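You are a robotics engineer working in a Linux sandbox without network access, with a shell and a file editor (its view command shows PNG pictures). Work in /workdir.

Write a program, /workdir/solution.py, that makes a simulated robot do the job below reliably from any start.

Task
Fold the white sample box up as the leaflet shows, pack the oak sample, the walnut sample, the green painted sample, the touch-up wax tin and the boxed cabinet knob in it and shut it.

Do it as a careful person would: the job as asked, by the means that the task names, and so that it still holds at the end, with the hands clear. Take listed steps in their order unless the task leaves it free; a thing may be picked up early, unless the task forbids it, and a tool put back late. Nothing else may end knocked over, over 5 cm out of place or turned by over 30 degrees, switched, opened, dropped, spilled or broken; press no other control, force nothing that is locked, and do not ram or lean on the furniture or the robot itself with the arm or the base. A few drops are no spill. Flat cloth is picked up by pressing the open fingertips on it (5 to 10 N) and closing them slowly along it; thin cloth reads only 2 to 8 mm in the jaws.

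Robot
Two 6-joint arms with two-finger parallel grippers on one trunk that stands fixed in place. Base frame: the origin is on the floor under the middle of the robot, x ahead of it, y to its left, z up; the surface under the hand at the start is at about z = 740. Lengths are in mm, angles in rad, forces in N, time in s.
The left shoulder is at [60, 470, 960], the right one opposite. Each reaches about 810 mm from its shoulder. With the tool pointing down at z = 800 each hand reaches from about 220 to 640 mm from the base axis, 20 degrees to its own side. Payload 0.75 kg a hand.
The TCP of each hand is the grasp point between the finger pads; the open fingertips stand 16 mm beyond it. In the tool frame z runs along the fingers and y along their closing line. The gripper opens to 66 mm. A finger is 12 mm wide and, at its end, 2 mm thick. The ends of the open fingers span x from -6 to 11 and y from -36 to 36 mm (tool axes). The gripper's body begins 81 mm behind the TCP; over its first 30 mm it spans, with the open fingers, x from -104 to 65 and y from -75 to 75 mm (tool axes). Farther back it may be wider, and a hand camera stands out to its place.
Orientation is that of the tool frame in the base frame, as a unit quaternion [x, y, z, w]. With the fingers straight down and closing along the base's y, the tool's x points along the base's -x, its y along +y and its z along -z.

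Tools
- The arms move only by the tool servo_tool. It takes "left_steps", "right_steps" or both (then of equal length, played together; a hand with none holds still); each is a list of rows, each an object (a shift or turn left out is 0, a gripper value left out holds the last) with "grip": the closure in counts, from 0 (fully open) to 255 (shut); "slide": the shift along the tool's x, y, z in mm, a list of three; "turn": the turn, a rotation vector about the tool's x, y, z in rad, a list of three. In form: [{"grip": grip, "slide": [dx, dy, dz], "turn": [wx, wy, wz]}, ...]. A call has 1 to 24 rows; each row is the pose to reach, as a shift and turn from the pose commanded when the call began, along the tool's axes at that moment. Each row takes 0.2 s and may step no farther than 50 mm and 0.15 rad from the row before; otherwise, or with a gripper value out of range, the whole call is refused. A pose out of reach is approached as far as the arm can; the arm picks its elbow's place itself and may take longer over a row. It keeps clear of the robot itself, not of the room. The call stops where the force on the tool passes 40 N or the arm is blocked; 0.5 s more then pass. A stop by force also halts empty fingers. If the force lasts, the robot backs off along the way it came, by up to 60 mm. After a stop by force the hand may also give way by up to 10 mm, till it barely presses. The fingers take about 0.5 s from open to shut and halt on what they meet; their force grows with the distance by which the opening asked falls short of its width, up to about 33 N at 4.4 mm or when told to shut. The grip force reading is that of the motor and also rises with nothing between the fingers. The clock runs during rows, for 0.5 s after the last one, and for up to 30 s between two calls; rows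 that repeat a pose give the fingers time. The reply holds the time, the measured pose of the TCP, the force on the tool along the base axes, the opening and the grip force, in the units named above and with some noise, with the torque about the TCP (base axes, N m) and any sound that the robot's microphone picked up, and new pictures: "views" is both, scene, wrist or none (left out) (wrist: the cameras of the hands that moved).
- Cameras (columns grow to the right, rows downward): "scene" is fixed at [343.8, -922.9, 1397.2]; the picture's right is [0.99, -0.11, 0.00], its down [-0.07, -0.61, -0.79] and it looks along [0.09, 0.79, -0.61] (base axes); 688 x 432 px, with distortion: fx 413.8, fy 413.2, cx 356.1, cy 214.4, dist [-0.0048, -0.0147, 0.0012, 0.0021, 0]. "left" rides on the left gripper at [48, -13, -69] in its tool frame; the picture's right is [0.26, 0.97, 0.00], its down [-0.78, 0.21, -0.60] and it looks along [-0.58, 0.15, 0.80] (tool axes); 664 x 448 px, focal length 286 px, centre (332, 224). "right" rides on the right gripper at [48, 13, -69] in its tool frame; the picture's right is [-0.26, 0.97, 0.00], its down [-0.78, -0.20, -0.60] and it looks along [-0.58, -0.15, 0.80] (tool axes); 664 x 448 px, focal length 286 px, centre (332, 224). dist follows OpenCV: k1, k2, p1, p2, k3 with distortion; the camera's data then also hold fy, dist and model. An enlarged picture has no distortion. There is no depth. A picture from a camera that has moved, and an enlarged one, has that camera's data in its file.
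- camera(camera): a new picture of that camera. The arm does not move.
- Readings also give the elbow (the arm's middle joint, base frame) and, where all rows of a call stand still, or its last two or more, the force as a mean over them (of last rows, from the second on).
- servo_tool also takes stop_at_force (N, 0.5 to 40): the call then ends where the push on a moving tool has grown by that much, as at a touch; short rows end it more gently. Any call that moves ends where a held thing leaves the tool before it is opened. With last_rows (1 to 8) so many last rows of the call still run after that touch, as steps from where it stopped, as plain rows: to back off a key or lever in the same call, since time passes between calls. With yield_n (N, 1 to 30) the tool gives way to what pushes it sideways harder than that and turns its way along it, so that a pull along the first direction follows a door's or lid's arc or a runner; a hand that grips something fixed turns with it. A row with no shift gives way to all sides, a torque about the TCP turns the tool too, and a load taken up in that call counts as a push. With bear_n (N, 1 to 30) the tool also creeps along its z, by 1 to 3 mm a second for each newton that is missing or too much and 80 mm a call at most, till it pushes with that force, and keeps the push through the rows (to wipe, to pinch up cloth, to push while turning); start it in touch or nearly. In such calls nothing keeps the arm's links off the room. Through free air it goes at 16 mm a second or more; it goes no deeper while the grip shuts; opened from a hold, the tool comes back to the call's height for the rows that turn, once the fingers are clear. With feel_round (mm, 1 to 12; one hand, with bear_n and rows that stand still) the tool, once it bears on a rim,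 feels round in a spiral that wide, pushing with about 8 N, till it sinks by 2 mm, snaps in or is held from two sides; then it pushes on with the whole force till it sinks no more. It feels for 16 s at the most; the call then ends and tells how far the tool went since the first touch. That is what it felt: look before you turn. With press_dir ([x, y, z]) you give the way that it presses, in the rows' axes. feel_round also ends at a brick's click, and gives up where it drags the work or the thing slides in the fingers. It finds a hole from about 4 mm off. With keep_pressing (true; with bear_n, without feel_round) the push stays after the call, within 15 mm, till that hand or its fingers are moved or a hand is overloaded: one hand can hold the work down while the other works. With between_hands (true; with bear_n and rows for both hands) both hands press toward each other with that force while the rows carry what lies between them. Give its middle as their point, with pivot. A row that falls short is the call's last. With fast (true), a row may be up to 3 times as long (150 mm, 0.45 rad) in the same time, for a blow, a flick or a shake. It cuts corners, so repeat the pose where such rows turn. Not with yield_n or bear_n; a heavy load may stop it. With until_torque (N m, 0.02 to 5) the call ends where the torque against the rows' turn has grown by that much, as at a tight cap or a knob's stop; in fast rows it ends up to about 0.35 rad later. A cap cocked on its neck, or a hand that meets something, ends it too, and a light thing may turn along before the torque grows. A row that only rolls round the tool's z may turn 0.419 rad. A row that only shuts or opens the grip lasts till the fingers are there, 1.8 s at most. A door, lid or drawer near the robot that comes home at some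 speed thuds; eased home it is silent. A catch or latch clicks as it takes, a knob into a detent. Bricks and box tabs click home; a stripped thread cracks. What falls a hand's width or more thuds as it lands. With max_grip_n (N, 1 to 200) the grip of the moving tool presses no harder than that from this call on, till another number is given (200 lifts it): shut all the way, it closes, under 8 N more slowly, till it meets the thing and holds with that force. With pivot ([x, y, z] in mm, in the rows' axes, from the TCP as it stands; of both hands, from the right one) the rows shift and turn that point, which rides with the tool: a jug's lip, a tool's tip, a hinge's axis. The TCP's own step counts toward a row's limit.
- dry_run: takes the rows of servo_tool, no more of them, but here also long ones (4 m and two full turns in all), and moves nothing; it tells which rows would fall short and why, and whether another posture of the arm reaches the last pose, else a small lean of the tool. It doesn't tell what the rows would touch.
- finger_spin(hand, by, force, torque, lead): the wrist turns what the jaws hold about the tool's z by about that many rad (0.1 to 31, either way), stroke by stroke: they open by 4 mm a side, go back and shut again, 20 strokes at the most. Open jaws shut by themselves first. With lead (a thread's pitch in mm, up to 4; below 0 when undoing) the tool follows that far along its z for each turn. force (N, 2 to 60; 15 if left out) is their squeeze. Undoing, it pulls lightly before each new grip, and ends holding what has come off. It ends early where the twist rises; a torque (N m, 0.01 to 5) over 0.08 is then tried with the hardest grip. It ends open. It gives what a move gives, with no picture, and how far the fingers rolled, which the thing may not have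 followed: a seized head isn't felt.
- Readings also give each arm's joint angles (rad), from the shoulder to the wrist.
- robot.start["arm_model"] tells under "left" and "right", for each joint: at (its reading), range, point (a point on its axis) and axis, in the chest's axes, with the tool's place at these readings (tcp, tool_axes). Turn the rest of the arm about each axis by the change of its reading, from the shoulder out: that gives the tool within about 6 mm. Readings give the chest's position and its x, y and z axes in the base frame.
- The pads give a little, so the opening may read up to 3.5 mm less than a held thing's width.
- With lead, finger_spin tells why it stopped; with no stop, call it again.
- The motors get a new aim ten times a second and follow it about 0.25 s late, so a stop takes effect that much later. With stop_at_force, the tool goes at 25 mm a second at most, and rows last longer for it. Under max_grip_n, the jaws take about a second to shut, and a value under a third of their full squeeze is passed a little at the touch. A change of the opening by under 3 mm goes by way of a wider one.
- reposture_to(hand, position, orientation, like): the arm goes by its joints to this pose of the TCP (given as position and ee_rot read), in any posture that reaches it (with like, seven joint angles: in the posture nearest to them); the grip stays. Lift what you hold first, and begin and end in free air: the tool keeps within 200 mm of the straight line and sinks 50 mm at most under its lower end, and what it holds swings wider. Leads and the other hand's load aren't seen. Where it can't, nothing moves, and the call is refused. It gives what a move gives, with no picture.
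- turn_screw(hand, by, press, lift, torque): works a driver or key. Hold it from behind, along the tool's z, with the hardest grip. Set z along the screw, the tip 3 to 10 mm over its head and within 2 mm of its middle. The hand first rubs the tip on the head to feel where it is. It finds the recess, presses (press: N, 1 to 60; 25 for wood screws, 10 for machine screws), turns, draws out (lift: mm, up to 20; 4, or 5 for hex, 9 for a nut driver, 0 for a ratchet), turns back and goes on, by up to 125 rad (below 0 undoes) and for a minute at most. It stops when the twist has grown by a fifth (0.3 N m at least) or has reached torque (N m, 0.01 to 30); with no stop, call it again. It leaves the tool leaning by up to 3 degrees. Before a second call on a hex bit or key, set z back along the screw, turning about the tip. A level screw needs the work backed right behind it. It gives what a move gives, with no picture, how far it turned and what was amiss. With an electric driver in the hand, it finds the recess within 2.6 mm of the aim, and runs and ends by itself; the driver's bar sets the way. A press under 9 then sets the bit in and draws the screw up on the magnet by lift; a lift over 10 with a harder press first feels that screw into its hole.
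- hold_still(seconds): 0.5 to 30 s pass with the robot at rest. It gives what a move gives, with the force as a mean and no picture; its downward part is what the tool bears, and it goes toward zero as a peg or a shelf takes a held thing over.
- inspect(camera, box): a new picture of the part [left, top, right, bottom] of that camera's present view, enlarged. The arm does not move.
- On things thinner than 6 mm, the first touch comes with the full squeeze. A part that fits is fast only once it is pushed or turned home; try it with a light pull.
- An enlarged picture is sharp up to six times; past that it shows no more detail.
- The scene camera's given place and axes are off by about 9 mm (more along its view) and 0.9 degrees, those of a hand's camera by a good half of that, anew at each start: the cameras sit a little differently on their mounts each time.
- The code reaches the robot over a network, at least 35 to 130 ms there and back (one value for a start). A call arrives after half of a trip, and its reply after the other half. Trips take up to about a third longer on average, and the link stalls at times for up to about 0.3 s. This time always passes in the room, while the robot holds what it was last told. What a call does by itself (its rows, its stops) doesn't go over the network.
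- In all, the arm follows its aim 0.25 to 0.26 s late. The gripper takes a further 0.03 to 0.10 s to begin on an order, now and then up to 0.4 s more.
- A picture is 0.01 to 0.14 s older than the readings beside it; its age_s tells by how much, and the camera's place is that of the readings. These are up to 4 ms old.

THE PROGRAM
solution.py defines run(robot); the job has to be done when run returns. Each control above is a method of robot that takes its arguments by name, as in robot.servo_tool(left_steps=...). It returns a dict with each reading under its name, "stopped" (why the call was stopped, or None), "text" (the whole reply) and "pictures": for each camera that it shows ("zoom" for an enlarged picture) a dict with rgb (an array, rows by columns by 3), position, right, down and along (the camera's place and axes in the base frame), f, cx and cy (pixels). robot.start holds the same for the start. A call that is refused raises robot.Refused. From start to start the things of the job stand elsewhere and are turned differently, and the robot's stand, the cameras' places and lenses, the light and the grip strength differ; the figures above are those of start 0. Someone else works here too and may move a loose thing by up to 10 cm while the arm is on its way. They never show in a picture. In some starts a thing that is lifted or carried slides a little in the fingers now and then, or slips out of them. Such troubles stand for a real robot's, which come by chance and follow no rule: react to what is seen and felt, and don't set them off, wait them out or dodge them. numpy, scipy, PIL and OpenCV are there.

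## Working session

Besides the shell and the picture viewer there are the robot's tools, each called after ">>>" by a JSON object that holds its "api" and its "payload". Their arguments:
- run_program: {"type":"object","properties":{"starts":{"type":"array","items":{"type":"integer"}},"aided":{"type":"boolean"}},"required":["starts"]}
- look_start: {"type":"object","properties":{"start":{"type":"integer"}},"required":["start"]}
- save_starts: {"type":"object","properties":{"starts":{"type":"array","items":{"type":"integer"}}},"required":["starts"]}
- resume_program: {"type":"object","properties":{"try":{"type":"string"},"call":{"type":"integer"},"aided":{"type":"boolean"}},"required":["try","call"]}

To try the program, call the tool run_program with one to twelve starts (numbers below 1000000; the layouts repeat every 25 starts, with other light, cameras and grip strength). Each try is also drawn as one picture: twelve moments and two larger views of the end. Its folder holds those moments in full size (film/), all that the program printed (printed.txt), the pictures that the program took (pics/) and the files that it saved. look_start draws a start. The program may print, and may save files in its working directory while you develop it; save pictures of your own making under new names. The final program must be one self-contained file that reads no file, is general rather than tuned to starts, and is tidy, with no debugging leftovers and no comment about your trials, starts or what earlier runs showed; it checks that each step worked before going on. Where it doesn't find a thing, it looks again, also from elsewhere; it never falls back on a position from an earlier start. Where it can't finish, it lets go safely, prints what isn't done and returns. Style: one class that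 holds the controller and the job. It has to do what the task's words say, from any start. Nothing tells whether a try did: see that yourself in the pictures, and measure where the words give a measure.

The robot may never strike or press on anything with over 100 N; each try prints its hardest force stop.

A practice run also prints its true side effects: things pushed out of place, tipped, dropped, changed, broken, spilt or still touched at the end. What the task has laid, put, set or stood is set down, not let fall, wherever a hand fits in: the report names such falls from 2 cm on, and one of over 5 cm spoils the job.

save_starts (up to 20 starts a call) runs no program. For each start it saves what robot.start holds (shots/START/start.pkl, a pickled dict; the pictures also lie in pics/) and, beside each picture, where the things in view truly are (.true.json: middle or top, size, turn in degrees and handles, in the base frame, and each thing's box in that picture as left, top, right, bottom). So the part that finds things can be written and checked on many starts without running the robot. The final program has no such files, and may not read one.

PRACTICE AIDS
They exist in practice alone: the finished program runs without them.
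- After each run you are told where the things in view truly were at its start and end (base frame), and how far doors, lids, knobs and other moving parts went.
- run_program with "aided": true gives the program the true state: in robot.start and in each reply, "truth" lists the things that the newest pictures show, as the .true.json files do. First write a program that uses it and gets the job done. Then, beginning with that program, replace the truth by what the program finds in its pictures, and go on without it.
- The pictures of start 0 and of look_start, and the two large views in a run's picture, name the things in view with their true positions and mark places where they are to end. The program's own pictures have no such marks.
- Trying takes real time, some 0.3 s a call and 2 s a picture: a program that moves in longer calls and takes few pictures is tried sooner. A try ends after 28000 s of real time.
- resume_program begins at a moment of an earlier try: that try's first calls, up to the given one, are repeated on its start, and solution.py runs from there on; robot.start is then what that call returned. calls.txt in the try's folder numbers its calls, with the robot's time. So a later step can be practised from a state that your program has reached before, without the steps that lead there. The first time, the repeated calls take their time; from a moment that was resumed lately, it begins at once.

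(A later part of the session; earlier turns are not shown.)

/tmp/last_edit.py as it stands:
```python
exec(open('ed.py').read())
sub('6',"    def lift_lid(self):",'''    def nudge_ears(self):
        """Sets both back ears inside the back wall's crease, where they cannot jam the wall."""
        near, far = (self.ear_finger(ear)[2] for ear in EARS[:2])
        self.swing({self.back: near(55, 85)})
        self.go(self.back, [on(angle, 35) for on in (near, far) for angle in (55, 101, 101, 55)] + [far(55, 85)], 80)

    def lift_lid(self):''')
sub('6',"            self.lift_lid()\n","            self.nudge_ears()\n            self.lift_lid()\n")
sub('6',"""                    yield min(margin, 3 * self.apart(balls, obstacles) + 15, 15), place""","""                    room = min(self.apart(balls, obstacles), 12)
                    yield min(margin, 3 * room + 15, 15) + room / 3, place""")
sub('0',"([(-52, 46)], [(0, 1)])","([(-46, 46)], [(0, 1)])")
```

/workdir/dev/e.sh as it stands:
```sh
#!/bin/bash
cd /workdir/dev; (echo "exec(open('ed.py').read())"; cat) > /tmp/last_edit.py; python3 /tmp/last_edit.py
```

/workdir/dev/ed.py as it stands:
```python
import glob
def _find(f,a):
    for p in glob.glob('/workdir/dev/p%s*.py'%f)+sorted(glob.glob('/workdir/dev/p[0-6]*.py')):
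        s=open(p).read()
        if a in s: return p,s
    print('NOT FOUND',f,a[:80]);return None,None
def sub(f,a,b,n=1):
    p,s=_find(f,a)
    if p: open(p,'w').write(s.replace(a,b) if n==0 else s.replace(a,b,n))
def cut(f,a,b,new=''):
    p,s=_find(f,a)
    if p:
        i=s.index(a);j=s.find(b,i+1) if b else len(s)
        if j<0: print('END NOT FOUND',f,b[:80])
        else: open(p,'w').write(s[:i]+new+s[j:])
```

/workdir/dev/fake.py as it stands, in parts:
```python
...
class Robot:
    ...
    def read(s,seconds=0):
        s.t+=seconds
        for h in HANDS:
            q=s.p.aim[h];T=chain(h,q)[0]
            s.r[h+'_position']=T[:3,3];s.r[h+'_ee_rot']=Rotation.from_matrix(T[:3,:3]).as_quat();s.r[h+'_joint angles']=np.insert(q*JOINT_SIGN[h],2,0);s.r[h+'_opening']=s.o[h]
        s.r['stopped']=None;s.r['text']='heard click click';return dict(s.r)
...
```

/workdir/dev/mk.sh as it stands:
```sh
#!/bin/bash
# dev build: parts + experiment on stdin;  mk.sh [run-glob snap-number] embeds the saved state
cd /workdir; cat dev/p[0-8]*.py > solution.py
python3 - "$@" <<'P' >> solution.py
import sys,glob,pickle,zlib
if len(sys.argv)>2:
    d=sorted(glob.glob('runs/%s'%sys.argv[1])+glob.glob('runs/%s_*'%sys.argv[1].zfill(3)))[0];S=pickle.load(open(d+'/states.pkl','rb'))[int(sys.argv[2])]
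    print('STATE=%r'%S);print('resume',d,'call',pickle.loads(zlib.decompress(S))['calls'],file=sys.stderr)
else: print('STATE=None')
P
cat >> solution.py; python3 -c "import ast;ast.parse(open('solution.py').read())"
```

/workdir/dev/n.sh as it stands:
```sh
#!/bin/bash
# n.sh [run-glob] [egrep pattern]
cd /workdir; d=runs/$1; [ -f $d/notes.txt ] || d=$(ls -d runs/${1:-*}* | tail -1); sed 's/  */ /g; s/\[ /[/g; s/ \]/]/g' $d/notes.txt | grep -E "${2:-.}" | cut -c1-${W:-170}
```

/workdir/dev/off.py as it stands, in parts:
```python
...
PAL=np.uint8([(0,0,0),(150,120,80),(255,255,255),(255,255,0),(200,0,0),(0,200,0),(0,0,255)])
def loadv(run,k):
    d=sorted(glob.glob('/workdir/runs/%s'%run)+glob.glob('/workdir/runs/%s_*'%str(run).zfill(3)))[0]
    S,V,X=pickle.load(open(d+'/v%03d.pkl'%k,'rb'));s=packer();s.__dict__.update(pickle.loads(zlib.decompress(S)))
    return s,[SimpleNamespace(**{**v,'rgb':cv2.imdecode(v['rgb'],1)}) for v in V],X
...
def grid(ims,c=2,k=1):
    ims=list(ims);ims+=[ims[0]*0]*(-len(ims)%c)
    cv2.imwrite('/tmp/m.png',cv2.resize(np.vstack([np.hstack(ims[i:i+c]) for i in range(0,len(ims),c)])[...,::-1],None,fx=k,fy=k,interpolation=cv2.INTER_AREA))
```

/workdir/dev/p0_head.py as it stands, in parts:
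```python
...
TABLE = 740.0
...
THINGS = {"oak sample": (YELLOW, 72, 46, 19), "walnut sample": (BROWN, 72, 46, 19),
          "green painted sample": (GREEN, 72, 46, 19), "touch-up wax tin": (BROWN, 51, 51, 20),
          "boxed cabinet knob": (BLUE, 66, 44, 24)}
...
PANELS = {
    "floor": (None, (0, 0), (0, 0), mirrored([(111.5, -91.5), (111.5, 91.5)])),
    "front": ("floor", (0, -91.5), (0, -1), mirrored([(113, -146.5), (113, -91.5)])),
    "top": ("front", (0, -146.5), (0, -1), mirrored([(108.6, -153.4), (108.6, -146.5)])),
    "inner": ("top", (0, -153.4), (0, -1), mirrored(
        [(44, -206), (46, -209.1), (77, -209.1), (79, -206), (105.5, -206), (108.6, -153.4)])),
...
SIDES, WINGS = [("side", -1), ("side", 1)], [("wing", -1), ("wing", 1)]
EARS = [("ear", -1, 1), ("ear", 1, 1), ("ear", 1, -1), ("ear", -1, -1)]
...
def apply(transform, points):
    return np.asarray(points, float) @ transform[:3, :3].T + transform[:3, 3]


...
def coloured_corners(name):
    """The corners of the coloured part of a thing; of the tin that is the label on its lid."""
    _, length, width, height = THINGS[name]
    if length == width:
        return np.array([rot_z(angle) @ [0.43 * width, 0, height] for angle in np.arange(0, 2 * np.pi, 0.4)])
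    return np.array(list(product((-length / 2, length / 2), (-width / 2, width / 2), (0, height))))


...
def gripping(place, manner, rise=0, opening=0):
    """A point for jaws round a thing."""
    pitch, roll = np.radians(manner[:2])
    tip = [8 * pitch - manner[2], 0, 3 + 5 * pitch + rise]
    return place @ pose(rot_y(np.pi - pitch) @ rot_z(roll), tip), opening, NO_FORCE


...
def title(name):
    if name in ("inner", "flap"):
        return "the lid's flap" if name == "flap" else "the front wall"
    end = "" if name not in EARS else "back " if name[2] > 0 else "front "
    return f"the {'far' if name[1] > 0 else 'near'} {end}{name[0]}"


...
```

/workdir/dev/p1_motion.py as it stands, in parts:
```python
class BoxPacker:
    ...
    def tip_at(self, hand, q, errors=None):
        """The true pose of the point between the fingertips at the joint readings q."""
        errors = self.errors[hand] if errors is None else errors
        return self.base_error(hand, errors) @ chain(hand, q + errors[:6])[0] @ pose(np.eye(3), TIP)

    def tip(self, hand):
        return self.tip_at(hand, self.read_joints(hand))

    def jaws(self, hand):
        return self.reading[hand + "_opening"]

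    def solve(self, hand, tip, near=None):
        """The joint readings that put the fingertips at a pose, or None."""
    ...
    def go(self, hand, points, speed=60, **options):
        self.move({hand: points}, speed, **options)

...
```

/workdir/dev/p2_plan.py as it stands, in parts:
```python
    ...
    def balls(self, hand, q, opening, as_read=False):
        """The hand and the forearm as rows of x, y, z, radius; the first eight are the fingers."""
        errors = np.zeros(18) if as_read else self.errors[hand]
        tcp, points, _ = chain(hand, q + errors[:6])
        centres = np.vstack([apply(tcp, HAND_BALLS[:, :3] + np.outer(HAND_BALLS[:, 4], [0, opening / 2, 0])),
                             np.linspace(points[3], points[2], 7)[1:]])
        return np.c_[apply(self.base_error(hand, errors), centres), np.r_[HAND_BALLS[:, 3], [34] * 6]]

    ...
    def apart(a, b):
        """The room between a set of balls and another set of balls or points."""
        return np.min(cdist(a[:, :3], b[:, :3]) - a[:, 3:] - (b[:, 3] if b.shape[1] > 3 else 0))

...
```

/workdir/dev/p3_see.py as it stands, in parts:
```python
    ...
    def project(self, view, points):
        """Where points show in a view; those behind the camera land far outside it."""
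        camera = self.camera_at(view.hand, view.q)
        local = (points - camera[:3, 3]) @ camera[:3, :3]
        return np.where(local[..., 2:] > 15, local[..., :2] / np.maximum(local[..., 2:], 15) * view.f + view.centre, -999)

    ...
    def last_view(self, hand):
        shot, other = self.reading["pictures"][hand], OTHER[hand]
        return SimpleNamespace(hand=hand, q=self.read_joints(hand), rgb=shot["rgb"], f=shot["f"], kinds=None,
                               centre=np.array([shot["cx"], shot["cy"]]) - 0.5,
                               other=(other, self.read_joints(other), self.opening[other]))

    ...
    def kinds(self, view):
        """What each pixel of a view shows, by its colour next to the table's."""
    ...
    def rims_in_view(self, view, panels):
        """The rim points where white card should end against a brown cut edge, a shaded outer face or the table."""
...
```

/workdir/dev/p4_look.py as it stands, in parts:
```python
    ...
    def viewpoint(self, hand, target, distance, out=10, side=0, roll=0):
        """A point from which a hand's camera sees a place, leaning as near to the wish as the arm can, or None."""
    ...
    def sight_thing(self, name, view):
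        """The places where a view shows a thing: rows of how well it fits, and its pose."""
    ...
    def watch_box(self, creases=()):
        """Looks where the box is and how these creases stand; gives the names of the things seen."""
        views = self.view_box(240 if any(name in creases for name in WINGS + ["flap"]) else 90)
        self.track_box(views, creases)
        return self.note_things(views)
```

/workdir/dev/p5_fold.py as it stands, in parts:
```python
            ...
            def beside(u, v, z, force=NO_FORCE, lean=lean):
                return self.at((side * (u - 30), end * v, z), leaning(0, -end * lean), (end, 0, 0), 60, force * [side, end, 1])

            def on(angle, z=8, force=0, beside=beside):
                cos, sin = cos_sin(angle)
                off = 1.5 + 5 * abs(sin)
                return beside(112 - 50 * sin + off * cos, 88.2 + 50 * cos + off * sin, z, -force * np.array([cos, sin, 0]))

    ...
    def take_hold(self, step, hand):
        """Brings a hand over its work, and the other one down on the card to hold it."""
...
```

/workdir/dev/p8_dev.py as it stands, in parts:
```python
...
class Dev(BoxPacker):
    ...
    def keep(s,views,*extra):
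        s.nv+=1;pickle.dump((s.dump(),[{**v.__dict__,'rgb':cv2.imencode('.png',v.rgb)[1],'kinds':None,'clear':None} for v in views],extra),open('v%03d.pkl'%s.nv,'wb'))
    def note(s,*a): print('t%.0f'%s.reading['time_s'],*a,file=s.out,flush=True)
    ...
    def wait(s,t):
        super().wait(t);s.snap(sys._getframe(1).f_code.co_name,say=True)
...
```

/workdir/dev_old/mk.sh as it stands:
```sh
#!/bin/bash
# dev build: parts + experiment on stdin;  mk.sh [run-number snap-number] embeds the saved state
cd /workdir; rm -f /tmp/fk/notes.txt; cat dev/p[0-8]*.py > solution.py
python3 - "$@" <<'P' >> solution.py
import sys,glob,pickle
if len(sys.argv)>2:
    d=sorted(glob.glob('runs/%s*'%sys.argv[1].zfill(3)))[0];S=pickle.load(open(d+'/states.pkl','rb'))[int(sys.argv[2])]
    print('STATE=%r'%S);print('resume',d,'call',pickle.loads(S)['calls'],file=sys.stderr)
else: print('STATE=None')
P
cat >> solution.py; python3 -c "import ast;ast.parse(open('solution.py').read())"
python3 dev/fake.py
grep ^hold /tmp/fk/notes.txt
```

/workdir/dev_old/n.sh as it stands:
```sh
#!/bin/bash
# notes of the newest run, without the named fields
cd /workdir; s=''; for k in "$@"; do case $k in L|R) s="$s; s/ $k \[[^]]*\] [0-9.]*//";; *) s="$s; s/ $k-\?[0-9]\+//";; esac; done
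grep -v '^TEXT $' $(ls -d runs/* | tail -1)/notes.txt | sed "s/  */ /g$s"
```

View /tmp/m.png

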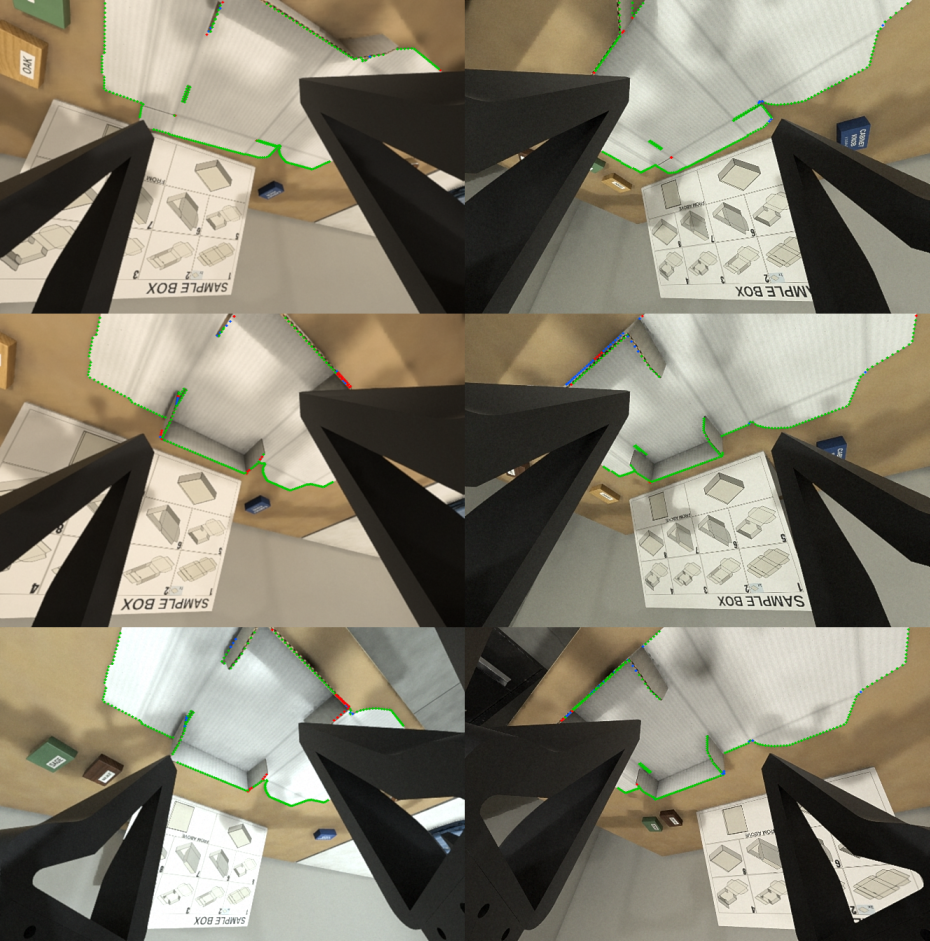

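```bash
cd /workdir; cat > /tmp/a.py <<'E'
exec(open('/workdir/dev/off.py').read())
import json
print([round(pickle.load(open(f,'rb'))['pictures']['right']['f']) for f in glob.glob('/workdir/shots/*/start.pkl')])
for run,k in (('081_start6',29),('081_start6',21),('081_start7',40)):
  s,V,X=loadv(run,k);print([v.f for v in V],s.box[:2,3],X)
  rear=240 if k==40 else 90
  for u,lean in ((0,15),(-30,10),(-60,5),(-90,0),(-60,15),(30,15)):
    W=[]
    for v,vv in zip(V,(-20,rear)):
        p=s.viewpoint(v.hand,apply(s.box,(u,vv,20)),235,lean);w=SimpleNamespace(**v.__dict__);w.q=s.solve(v.hand,p[0]);w.kinds=None;W.append(w)
    for a,b in (W,W[::-1]): a.other=(b.hand,b.q,66);s.kinds(a)
    o=[]
    for n in (WINGS+['flap'] if k==40 else SIDES+EARS):
        a0=s.angles[n];x=[]
        for a in (-30 if n in EARS else 10,60,90): s.angles[n]=a;x.append('%d'%sum(s.rims_in_view(w,[n]).weights.sum() for w in W))
        s.angles[n]=a0;o.append(''.join(t[0] for t in title(n).split()[1:])+':'+'/'.join(x))
    print(u,lean,*o,'%.0f'%s.apart(*[s.balls(w.hand,w.q,66) for w in W]))
E
dev/n.sh 081_start7 'watch' | sed -n '10,16p'; python3 /tmp/a.py
```

```text
t251 v20 watch gree 614 -405 err [1.4 -0.8 12.6]
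t275 v22 watch box 415 -37 -0.7 err 0.0 -1.5 -0.0 RS74/? LFE0/-33 RBE84/? ag 180/188
t303 v24 watch box 416 -38 -0.7 err 0.2 -1.7 0.0 RS85/? LFE0/-33 RFE87/? ag 174/181
t330 v26 watch box 416 -38 -0.7 err 0.1 -1.6 -0.1 LS87/87 LFE92/91 ag 182/195
t330 v26 watch gree 616 -406 err [2.7 -1.7 12.1]
t398 v29 watch box 418 -36 0.0 err -0.1 -1.5 -0.2 ag 138/155
t398 v29 watch gree 615 -404 err [1.8 0. 12.4]
[286, 286, 286, 286, 286, 286, 286, 286, 286, 286, 286, 286, 286, 286, 286, 286, 286, 286, 286, 286, 286, 286, 286, 286, 286]
[285.7, 285.7] [420.39 -23.52] ([('side', -1), ('ear', -1, -1)],)
0 15 ns:12/23/25 fs:21/23/25 nbe:3/8/8 fbe:14/9/9 ffe:8/10/10 nfe:0/0/3 156
-30 10 ns:21/24/21 fs:20/23/24 nbe:8/6/7 fbe:15/9/9 ffe:6/8/9 nfe:0/4/6 111
-60 5 ns:24/20/21 fs:19/21/22 nbe:13/8/8 fbe:13/9/9 ffe:5/5/7 nfe:1/6/7 62
-90 0 ns:22/23/32 fs:18/19/21 nbe:7/10/10 fbe:10/9/8 ffe:7/4/4 nfe:0/7/9 10
-60 15 ns:24/18/20 fs:17/19/21 nbe:14/6/8 fbe:12/7/8 ffe:5/6/7 nfe:1/6/6 163
30 15 ns:2/14/21 fs:22/25/26 nbe:0/7/10 fbe:14/10/9 ffe:9/10/10 nfe:0/0/1 152
[285.7, 285.7] [382.04 -87.43] ([('side', -1), ('ear', -1, 1)],)
0 15 ns:14/22/22 fs:22/24/25 nbe:3/7/7 fbe:14/9/9 ffe:7/10/10 nfe:0/0/3 160
-30 10 ns:21/22/19 fs:19/22/24 nbe:9/6/7 fbe:15/9/9 ffe:7/8/9 nfe:0/6/6 113
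-60 5 ns:22/19/21 fs:18/21/22 nbe:2/7/9 fbe:11/9/8 ffe:7/6/7 nfe:2/6/7 63
-90 0 ns:18/26/32 fs:17/19/21 nbe:3/8/9 fbe:8/9/8 ffe:8/5/5 nfe:2/8/10 9
-60 15 ns:21/17/20 fs:17/20/21 nbe:3/7/7 fbe:11/7/8 ffe:7/7/7 nfe:3/6/7 168
30 15 ns:5/16/22 fs:23/25/26 nbe:1/8/11 fbe:12/10/9 ffe:9/10/10 nfe:0/0/0 156
[285.7] [ 396.29 -137.1 ] ((),)Traceback (most recent call last):
  File "/tmp/a.py", line 11, in <module>
    for a,b in (W,W[::-1]): a.other=(b.hand,b.q,66);s.kinds(a)
        ^^^
ValueError: not enough values to unpack (expected 2, got 1)
```

```bash
cd /workdir; cat > /tmp/a.py <<'E'
exec(open('/workdir/dev/off.py').read())
for run,k in (('081_start6',29),('076_start4',30)):
  s,V,X=loadv(run,k);print(s.box[:2,3],X)
  for f,b,d in (((0,-20),(0,90),235),((-45,-60),(0,90),235),((-60,-80),(0,90),235),((-80,-90),(0,90),235),((-45,-60),(-20,90),270),((-60,-70),(-20,90),270),((-60,-70),(-20,90),300),((-30,-40),(-30,100),235)):
    W=[]
    for v,t in zip(V,(f,b)):
        p=s.viewpoint(v.hand,apply(s.box,(*t,20)),d,15);w=SimpleNamespace(**v.__dict__);w.q=s.solve(v.hand,p[0]);w.kinds=None;W.append(w)
    for a,c in (W,W[::-1]): a.other=(c.hand,c.q,66);s.kinds(a)
    o=[]
    for n in SIDES+EARS:
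        a0=s.angles[n];x=[]
        for a in (-30 if n in EARS else 10,60,90): s.angles[n]=a;x.append('%d'%sum(s.rims_in_view(w,[n]).weights.sum() for w in W))
        s.angles[n]=a0;o.append(''.join(t[0] for t in title(n).split()[1:])+':'+'/'.join(x))
    print(f,b,d,*o,'%.0f'%s.apart(*[s.balls(w.hand,w.q,66) for w in W]),[round(np.degrees(np.arccos(-s.tip_at(w.hand,w.q)[2,2]))) for w in W])
E
python3 /tmp/a.py
```

```text
[420.39 -23.52] ([('side', -1), ('ear', -1, -1)],)
(0, -20) (0, 90) 235 ns:12/23/25 fs:21/23/25 nbe:3/8/8 fbe:14/9/9 ffe:8/10/10 nfe:0/0/3 156 [15, 15]
(-45, -60) (0, 90) 235 ns:21/25/18 fs:19/21/23 nbe:2/7/8 fbe:13/8/9 ffe:5/8/9 nfe:5/6/6 199 [15, 15]
(-60, -80) (0, 90) 235 ns:20/20/18 fs:18/21/22 nbe:2/7/7 fbe:13/8/9 ffe:6/8/9 nfe:8/6/5 222 [15, 15]
(-80, -90) (0, 90) 235 ns:17/19/20 fs:17/20/22 nbe:2/7/8 fbe:13/7/8 ffe:5/8/8 nfe:7/5/5 237 [15, 15]
(-45, -60) (-20, 90) 270 ns:25/21/14 fs:17/19/21 nbe:7/6/6 fbe:12/7/7 ffe:6/7/8 nfe:5/5/5 225 [15, 15]
(-60, -70) (-20, 90) 270 ns:24/17/15 fs:17/19/20 nbe:7/6/6 fbe:12/7/7 ffe:6/7/8 nfe:7/5/5 237 [15, 15]
(-60, -70) (-20, 90) 300 ns:23/17/15 fs:16/18/19 nbe:9/5/5 fbe:11/6/5 ffe:7/7/6 nfe:6/5/4 260 [15, 15]
(-30, -40) (-30, 100) 235 ns:23/23/16 fs:19/21/23 nbe:9/6/6 fbe:13/7/9 ffe:4/9/9 nfe:0/7/7 188 [15, 15]
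[410.56 -37.61] ([('side', -1), ('ear', -1, -1)],)
(0, -20) (0, 90) 235 ns:16/27/30 fs:18/20/22 nbe:6/9/10 fbe:13/8/9 ffe:9/8/8 nfe:0/4/6 157 [15, 15]
(-45, -60) (0, 90) 235 ns:25/28/21 fs:18/20/22 nbe:4/6/7 fbe:13/7/8 ffe:2/6/8 nfe:8/6/6 201 [15, 15]
(-60, -80) (0, 90) 235 ns:23/24/19 fs:17/20/21 nbe:4/6/7 fbe:12/7/8 ffe:2/7/7 nfe:7/6/5 223 [15, 15]
(-80, -90) (0, 90) 235 ns:20/20/20 fs:17/19/21 nbe:4/6/7 fbe:12/7/8 ffe:2/7/6 nfe:6/5/5 238 [15, 15]
(-45, -60) (-20, 90) 270 ns:27/24/17 fs:17/19/20 nbe:10/5/5 fbe:12/7/7 ffe:3/8/8 nfe:6/5/5 227 [15, 15]
(-60, -70) (-20, 90) 270 ns:26/21/16 fs:16/18/19 nbe:10/5/5 fbe:11/6/7 ffe:2/6/7 nfe:6/5/5 239 [15, 15]
(-60, -70) (-20, 90) 300 ns:24/21/16 fs:15/17/18 nbe:11/5/5 fbe:11/6/5 ffe:3/6/5 nfe:5/4/4 262 [15, 15]
(-30, -40) (-30, 100) 235 ns:26/27/20 fs:17/19/20 nbe:12/6/6 fbe:12/7/8 ffe:5/6/7 nfe:3/6/6 189 [15, 15]
```

```bash
cd /workdir/dev; ./e.sh <<'E'
sub('4','''apply(self.box, (0, v, 20)), 235, 15)
                           for hand, v in ((self.front, -20), (self.back, rear))})''','''apply(self.box, (u, v, 20)), 235, 15)
                           for hand, u, v in ((self.front, -45, -60), (self.back, -15, rear))})''')
cut('5',"        angle = self.angles[name]\n        self.take_hold(name, hand)\n        if angle < 30:","        self.wait(3)",'''        top = 150 if self.angles[name] < 30 else 158
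        self.take_hold(name, hand)
        self.go(hand, [beside(150, 105, 8), beside(150, 130, 8)] + [on(a) for a in np.linspace(-10, 100, 7)]
                + [on(a, force=1) for a in np.linspace(115, top, 3)])
''')
sub('5','''        self.angles[name] = aim
        self.watch_box([name] + [ear for ear in EARS if PANELS[ear][0] == name])''','''        ears = [ear for ear in EARS if PANELS[ear][0] == name]
        self.angles.update({name: aim, **dict.fromkeys(ears, -24)})
        self.watch_box([name] + ears)''')
cut('6',"    def held_patch","    def pick_up",'''    def held_patch(self, name, view, outline):
        """The pixels within an outline that a thing in the jaws covers."""
        blank = np.zeros_like(self.kinds(view))
        patch = cv2.fillConvexPoly(blank.copy(), outline, 1) & (view.kinds == THINGS[name][0])
        pixels = cv2.findNonZero(cv2.morphologyEx(patch, cv2.MORPH_OPEN, np.ones((3, 3))))
        return blank if pixels is None else cv2.fillConvexPoly(blank, cv2.convexHull(pixels), 1)

''')
cut('6',"        gripped = self.held_patch","    def carry",'''        view = self.last_view(hand)
        outline = cv2.convexHull(np.int32(self.project(view, apply(start, coloured_corners(name) * [1.3, 1.3, 1]))))
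        self.go(hand, [gripping(start, manner, rise)], 100, views="wrist")
        gripped, lifted = (self.held_patch(name, view, outline) for view in (view, self.last_view(hand)))
        return np.sum(gripped & lifted) >= 0.7 * np.sum(gripped | lifted)

''')
cut('8',"    def held_patch","    def drag_box",'''    P=None
    def held_patch(s,name,view,outline):
        p=super().held_patch(name,view,outline);s.keep([view],name,outline);t=s.robot.fresh.get(name,{});hand=view.hand
        if Dev.P is None: Dev.P=p;return p
        s.note('  v%d held'%s.nv,name[:4],'iou %.2f'%((p&Dev.P).sum()/max(1,(p|Dev.P).sum())),p.sum(),'jaws',s.jaws(hand),'tilt',t.get('tilt'),'dz %.0f'%(t.get('centre',[0,0,0])[2]-s.tip(hand)[2,3]),'h %.0f'%(s.tip(hand)[2,3]-TABLE))
        Dev.P=None;return p
''')
E
cat > /tmp/a.py <<'E'
exec(open('/workdir/dev/off.py').read())
for d in sorted(glob.glob('/workdir/runs/076*')+glob.glob('/workdir/runs/081*')):
    n=os.path.basename(d);o=[]
    for k in re.findall(r'v(\d+) held',open(d+'/notes.txt').read())[:9]:
        s,V,X=loadv(n,int(k)-1);_,W,_=loadv(n,int(k))
        outline = cv2.convexHull(np.int32(s.project(V[0], apply(X[1], coloured_corners(X[0]) * [1.3, 1.3, 1]))))
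        a,b=(s.held_patch(X[0],v,outline) for v in (V[0],W[0]));o.append('%s %.2f'%(X[0][:2],(a&b).sum()/max(1,(a|b).sum())))
    print(n,*o)
E
python3 /tmp/a.py; ./n.sh 076_start8 | sed -n '/packing the things/,/walnut/p'
```

```text
076_start0 to 0.99 to 0.99 wa 0.99 gr 0.99 bo 1.00 oa 0.94
076_start10 oa 0.98 gr 0.99 oa 0.95 to 0.99 gr 0.99 bo 0.99 wa 0.99
076_start15 gr 0.99 oa 0.84 wa 0.99 to 0.99 bo 0.99
076_start2 to 0.98 to 0.97 wa 0.94 bo 0.99 oa 0.95 gr 0.99
076_start4 oa 0.96
076_start8 bo 0.99 wa 0.94 bo 0.99 oa 0.95 to 0.97 gr 0.99
081_start11 to 0.98 to 0.97 oa 0.81 wa 0.98 bo 0.99 gr 0.99
081_start12 bo 0.99 oa 0.90 wa 0.98 bo 0.99 gr 0.99 to 0.97 to 0.97 to 0.97 to 0.94
081_start3 bo 0.97 oa 0.98 wa 0.99 bo 0.99 to 0.98 gr 0.95
081_start6 gr 0.99
081_start7 wa 0.99 wa 0.98 to 0.96 gr 0.99 oa 0.78 bo 1.00
081_start9 bo 0.99 oa 0.78 oa 0.94 bo 0.99 wa 0.98 to 0.83 gr 0.98
t595 > packing the things #24
t595 v47 find_ 
t608 v48 find_ 
t608 !! packing the things the touch-up wax tin is not in sight
t608 #25 trouble box 400 -133 4.2 err 2.7 0.2 0.2
t614 v49 watch box 400 -133 4.2 err 2.5 0.1 0.2 ag 133/148
t614 v49 watch gree 776 -302 err [10.6 -0.5 -7.]
t614 > packing the things #26
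t614 v50 find_ 
t627 v51 find_ touc 622 294 err [3. 7.5 0.]
t627 tow to 386 -35 0
t632 v52 confi box 401 -133 4.2 err 3.6 0.4 0.3 ag 16/19
t644 v53 watch box 386 -40 0.4 err 2.2 -0.1 0.3 ag 134/149
t644 >> packing the walnut sample #26
```

```bash
cd /workdir; cat > /tmp/a.py <<'E'
exec(open('/workdir/dev/off.py').read())
s,V,X=loadv('076_start8',48);ims=[];n='touch-up wax tin'
for v in V:
    c=np.int32(s.project(v,np.array([619.,287,760])))
    print(v.hand,c,[(round(q,2),p[:2,3]) for q,p in s.sight_thing(n,v)])
    if 0<c[0]<664 and 0<c[1]<448:
        for im in (v.rgb,PAL[s.kinds(v)]):
            im=cv2.copyMakeBorder(im,200,200,200,200,0);ims.append(im[c[1]+160:c[1]+240,c[0]+160:c[0]+240])
grid(ims,6,3)
E
python3 /tmp/a.py; for d in runs/076* runs/081*; do dev/n.sh $(basename $d) 'get_b' | grep -o '[a-z]\{3,4\} \+[0-9]\+ -\?[0-9]\+ err' | wc -l | tr '\n' ' '; W=400 dev/n.sh $(basename $d) 'get_b' | grep -o ' err' | wc -l; done | awk '{printf "%s ",$2}'
```

```text
left [410 269] [(np.float64(0.36), array([622.72, 283.42]))]
right [470 338] [(np.float64(0.4), array([ 353.59, -426.33]))]
left [216 254] [(np.float64(0.29), array([622.64, 283.75]))]
right [803 197] [(np.float64(0.42), array([ 355.39, -428.12]))]
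left [217 200] []
right [850 122] [(np.float64(0.34), array([ 359.51, -435.25]))]
left [352 225] [(np.float64(0.4), array([624.33, 286.24]))]
right [580 270] [(np.float64(0.43), array([ 356.99, -426.36]))]
left [513 195] [(np.float64(0.41), array([623.48, 286.52]))]
right [389 326] []
4 5 5 5 5 4 5 4 5 5 5 4 
```

View /tmp/m.png

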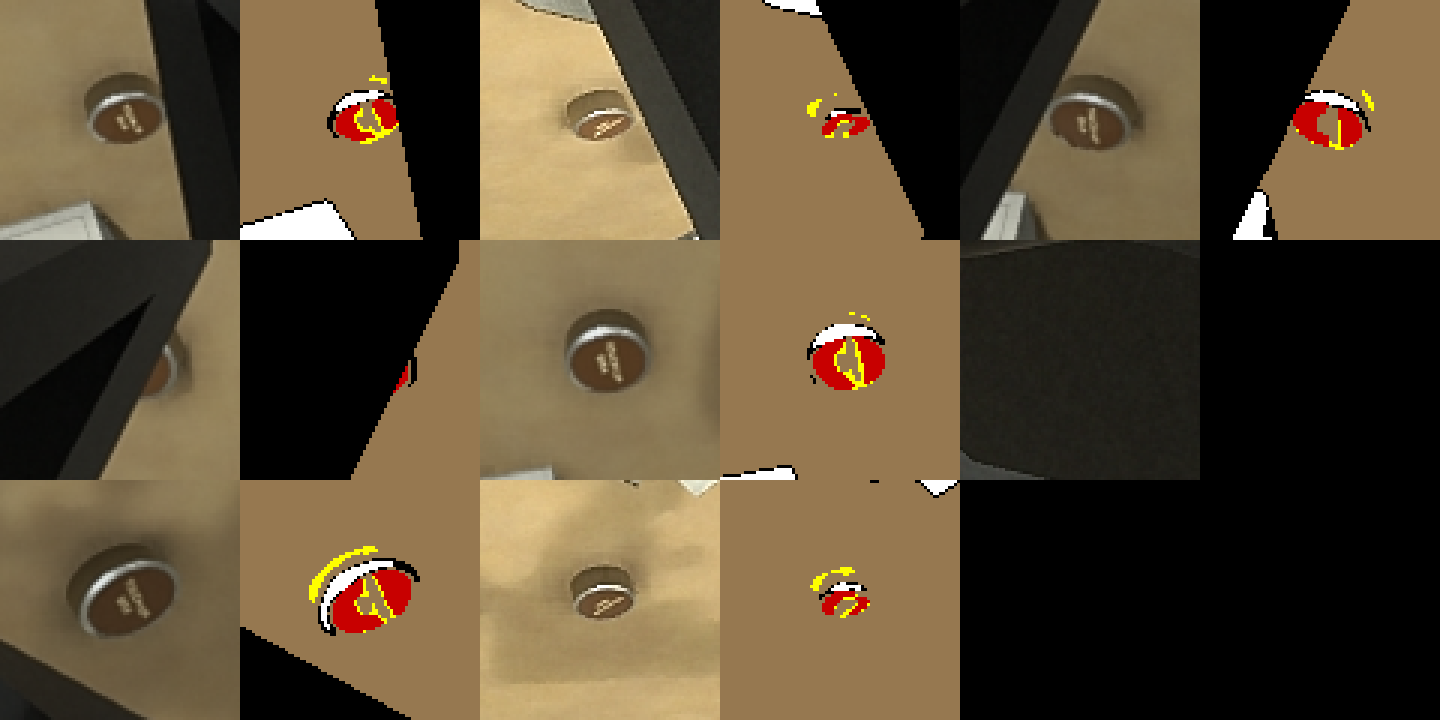

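```bash
cd /workdir/dev; ./e.sh <<'E'
sub('4','''        inner, sightings = cv2.erode(view.clear, np.ones((5, 5))), []
        for contour in cv2.findContours(patches, cv2.RETR_EXTERNAL, cv2.CHAIN_APPROX_SIMPLE)[0]:
            pixels = cv2.convexHull(contour)[:, 0]
''','''        inner, sightings = cv2.erode(view.clear, np.ones((5, 5))), []
        for pixels in outlines(patches):
''')
sub('0','''def cell_of(points):''','''def outlines(patches):
    """The convex outlines of the patches in a mask, each by itself and joined where lettering may part them."""
    masks = patches, cv2.morphologyEx(patches, cv2.MORPH_CLOSE, np.ones((9, 9)))
    hulls = [cv2.convexHull(contour)[:, 0] for mask in masks
             for contour in cv2.findContours(mask, cv2.RETR_EXTERNAL, cv2.CHAIN_APPROX_SIMPLE)[0]]
    return {cv2.boundingRect(hull): hull for hull in hulls[::-1]}.values()


def cell_of(points):''')
E
cat > /tmp/a.py <<'E'
exec(open('/workdir/dev/off.py').read())
for d in sorted(glob.glob('/workdir/runs/076*')+glob.glob('/workdir/runs/081*')+glob.glob('/workdir/runs/073*')):
    n=os.path.basename(d);o=[];k=re.search(r'v(\d+) get_b',open(d+'/notes.txt').read())[1]
    s,V,X=loadv(n,int(k));T=IT[int(n[9:])%25]
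    for name in THINGS:
        S=[x for v in V for x in s.sight_thing(name,v)];t=np.array(T[name][:2] if not isinstance(T[name],dict) else T[name]['centre'][:2],float)
        good=[q for q,p in S if np.linalg.norm(p[:2,3]-t)<25];bad=[q for q,p in S if np.linalg.norm(p[:2,3]-t)>=25]
        o.append('%s %.2f/%.2f'%(name[:2],max(good,default=0),max(bad,default=0)))
    print(n,*o)
E
python3 /tmp/a.py
```

```text
073_start0 oa 0.98/0.63 wa 0.90/0.33 gr 0.96/0.32 to 0.87/0.50 bo 0.90/0.00
073_start1 oa 0.96/0.16 wa 0.92/0.44 gr 0.96/0.30 to 0.98/0.43 bo 0.92/0.00
073_start10 oa 0.95/0.19 wa 0.86/0.43 gr 0.96/0.00 to 0.97/0.52 bo 0.91/0.00
073_start2 oa 0.96/0.40 wa 0.96/0.43 gr 0.91/0.34 to 0.98/0.44 bo 0.85/0.07
073_start4 oa 0.97/0.10 wa 0.81/0.41 gr 0.92/0.09 to 0.98/0.44 bo 0.87/0.00
073_start5 oa 0.95/0.00 wa 0.93/0.42 gr 0.93/0.00 to 0.98/0.46 bo 0.89/0.00
076_start0 oa 0.98/0.67 wa 0.90/0.33 gr 0.96/0.34 to 0.85/0.49 bo 0.90/0.00
076_start10 oa 0.96/0.21 wa 0.86/0.43 gr 0.96/0.00 to 0.97/0.52 bo 0.91/0.00
076_start15 oa 0.96/0.54 wa 0.88/0.33 gr 0.96/0.00 to 0.87/0.44 bo 0.82/0.00
076_start2 oa 0.96/0.40 wa 0.97/0.43 gr 0.91/0.35 to 0.98/0.43 bo 0.86/0.00
076_start4 oa 0.97/0.16 wa 0.82/0.42 gr 0.91/0.09 to 0.98/0.45 bo 0.87/0.00
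076_start8 oa 0.95/0.56 wa 0.94/0.33 gr 0.91/0.00 to 0.87/0.42 bo 0.91/0.00
081_start11 oa 0.97/0.19 wa 0.89/0.43 gr 0.92/0.22 to 0.97/0.52 bo 0.89/0.00
081_start12 oa 0.98/0.22 wa 0.93/0.33 gr 0.94/0.21 to 0.90/0.47 bo 0.88/0.00
081_start3 oa 0.95/0.00 wa 0.94/0.38 gr 0.95/0.28 to 0.96/0.44 bo 0.92/0.00
081_start6 oa 0.97/0.24 wa 0.92/0.44 gr 0.96/0.00 to 0.98/0.43 bo 0.86/0.00
081_start7 oa 0.97/0.22 wa 0.94/0.38 gr 0.95/0.15 to 0.96/0.44 bo 0.85/0.00
081_start9 oa 0.96/0.18 wa 0.95/0.33 gr 0.93/0.18 to 0.84/0.42 bo 0.89/0.00
```

```bash
cd /workdir/dev; ./mk.sh <<'E'
def run(robot):
    s=Dev(robot);s.limit=5;s.run()
E
mkdir -p ../dev_old/b82; cp p*.py ../dev_old/b82/; du -sh ../runs; df -h /workdir | tail -1
```

```text
3.5G	../runs
/dev/vda        252G  5.0G   77G   7% /
```

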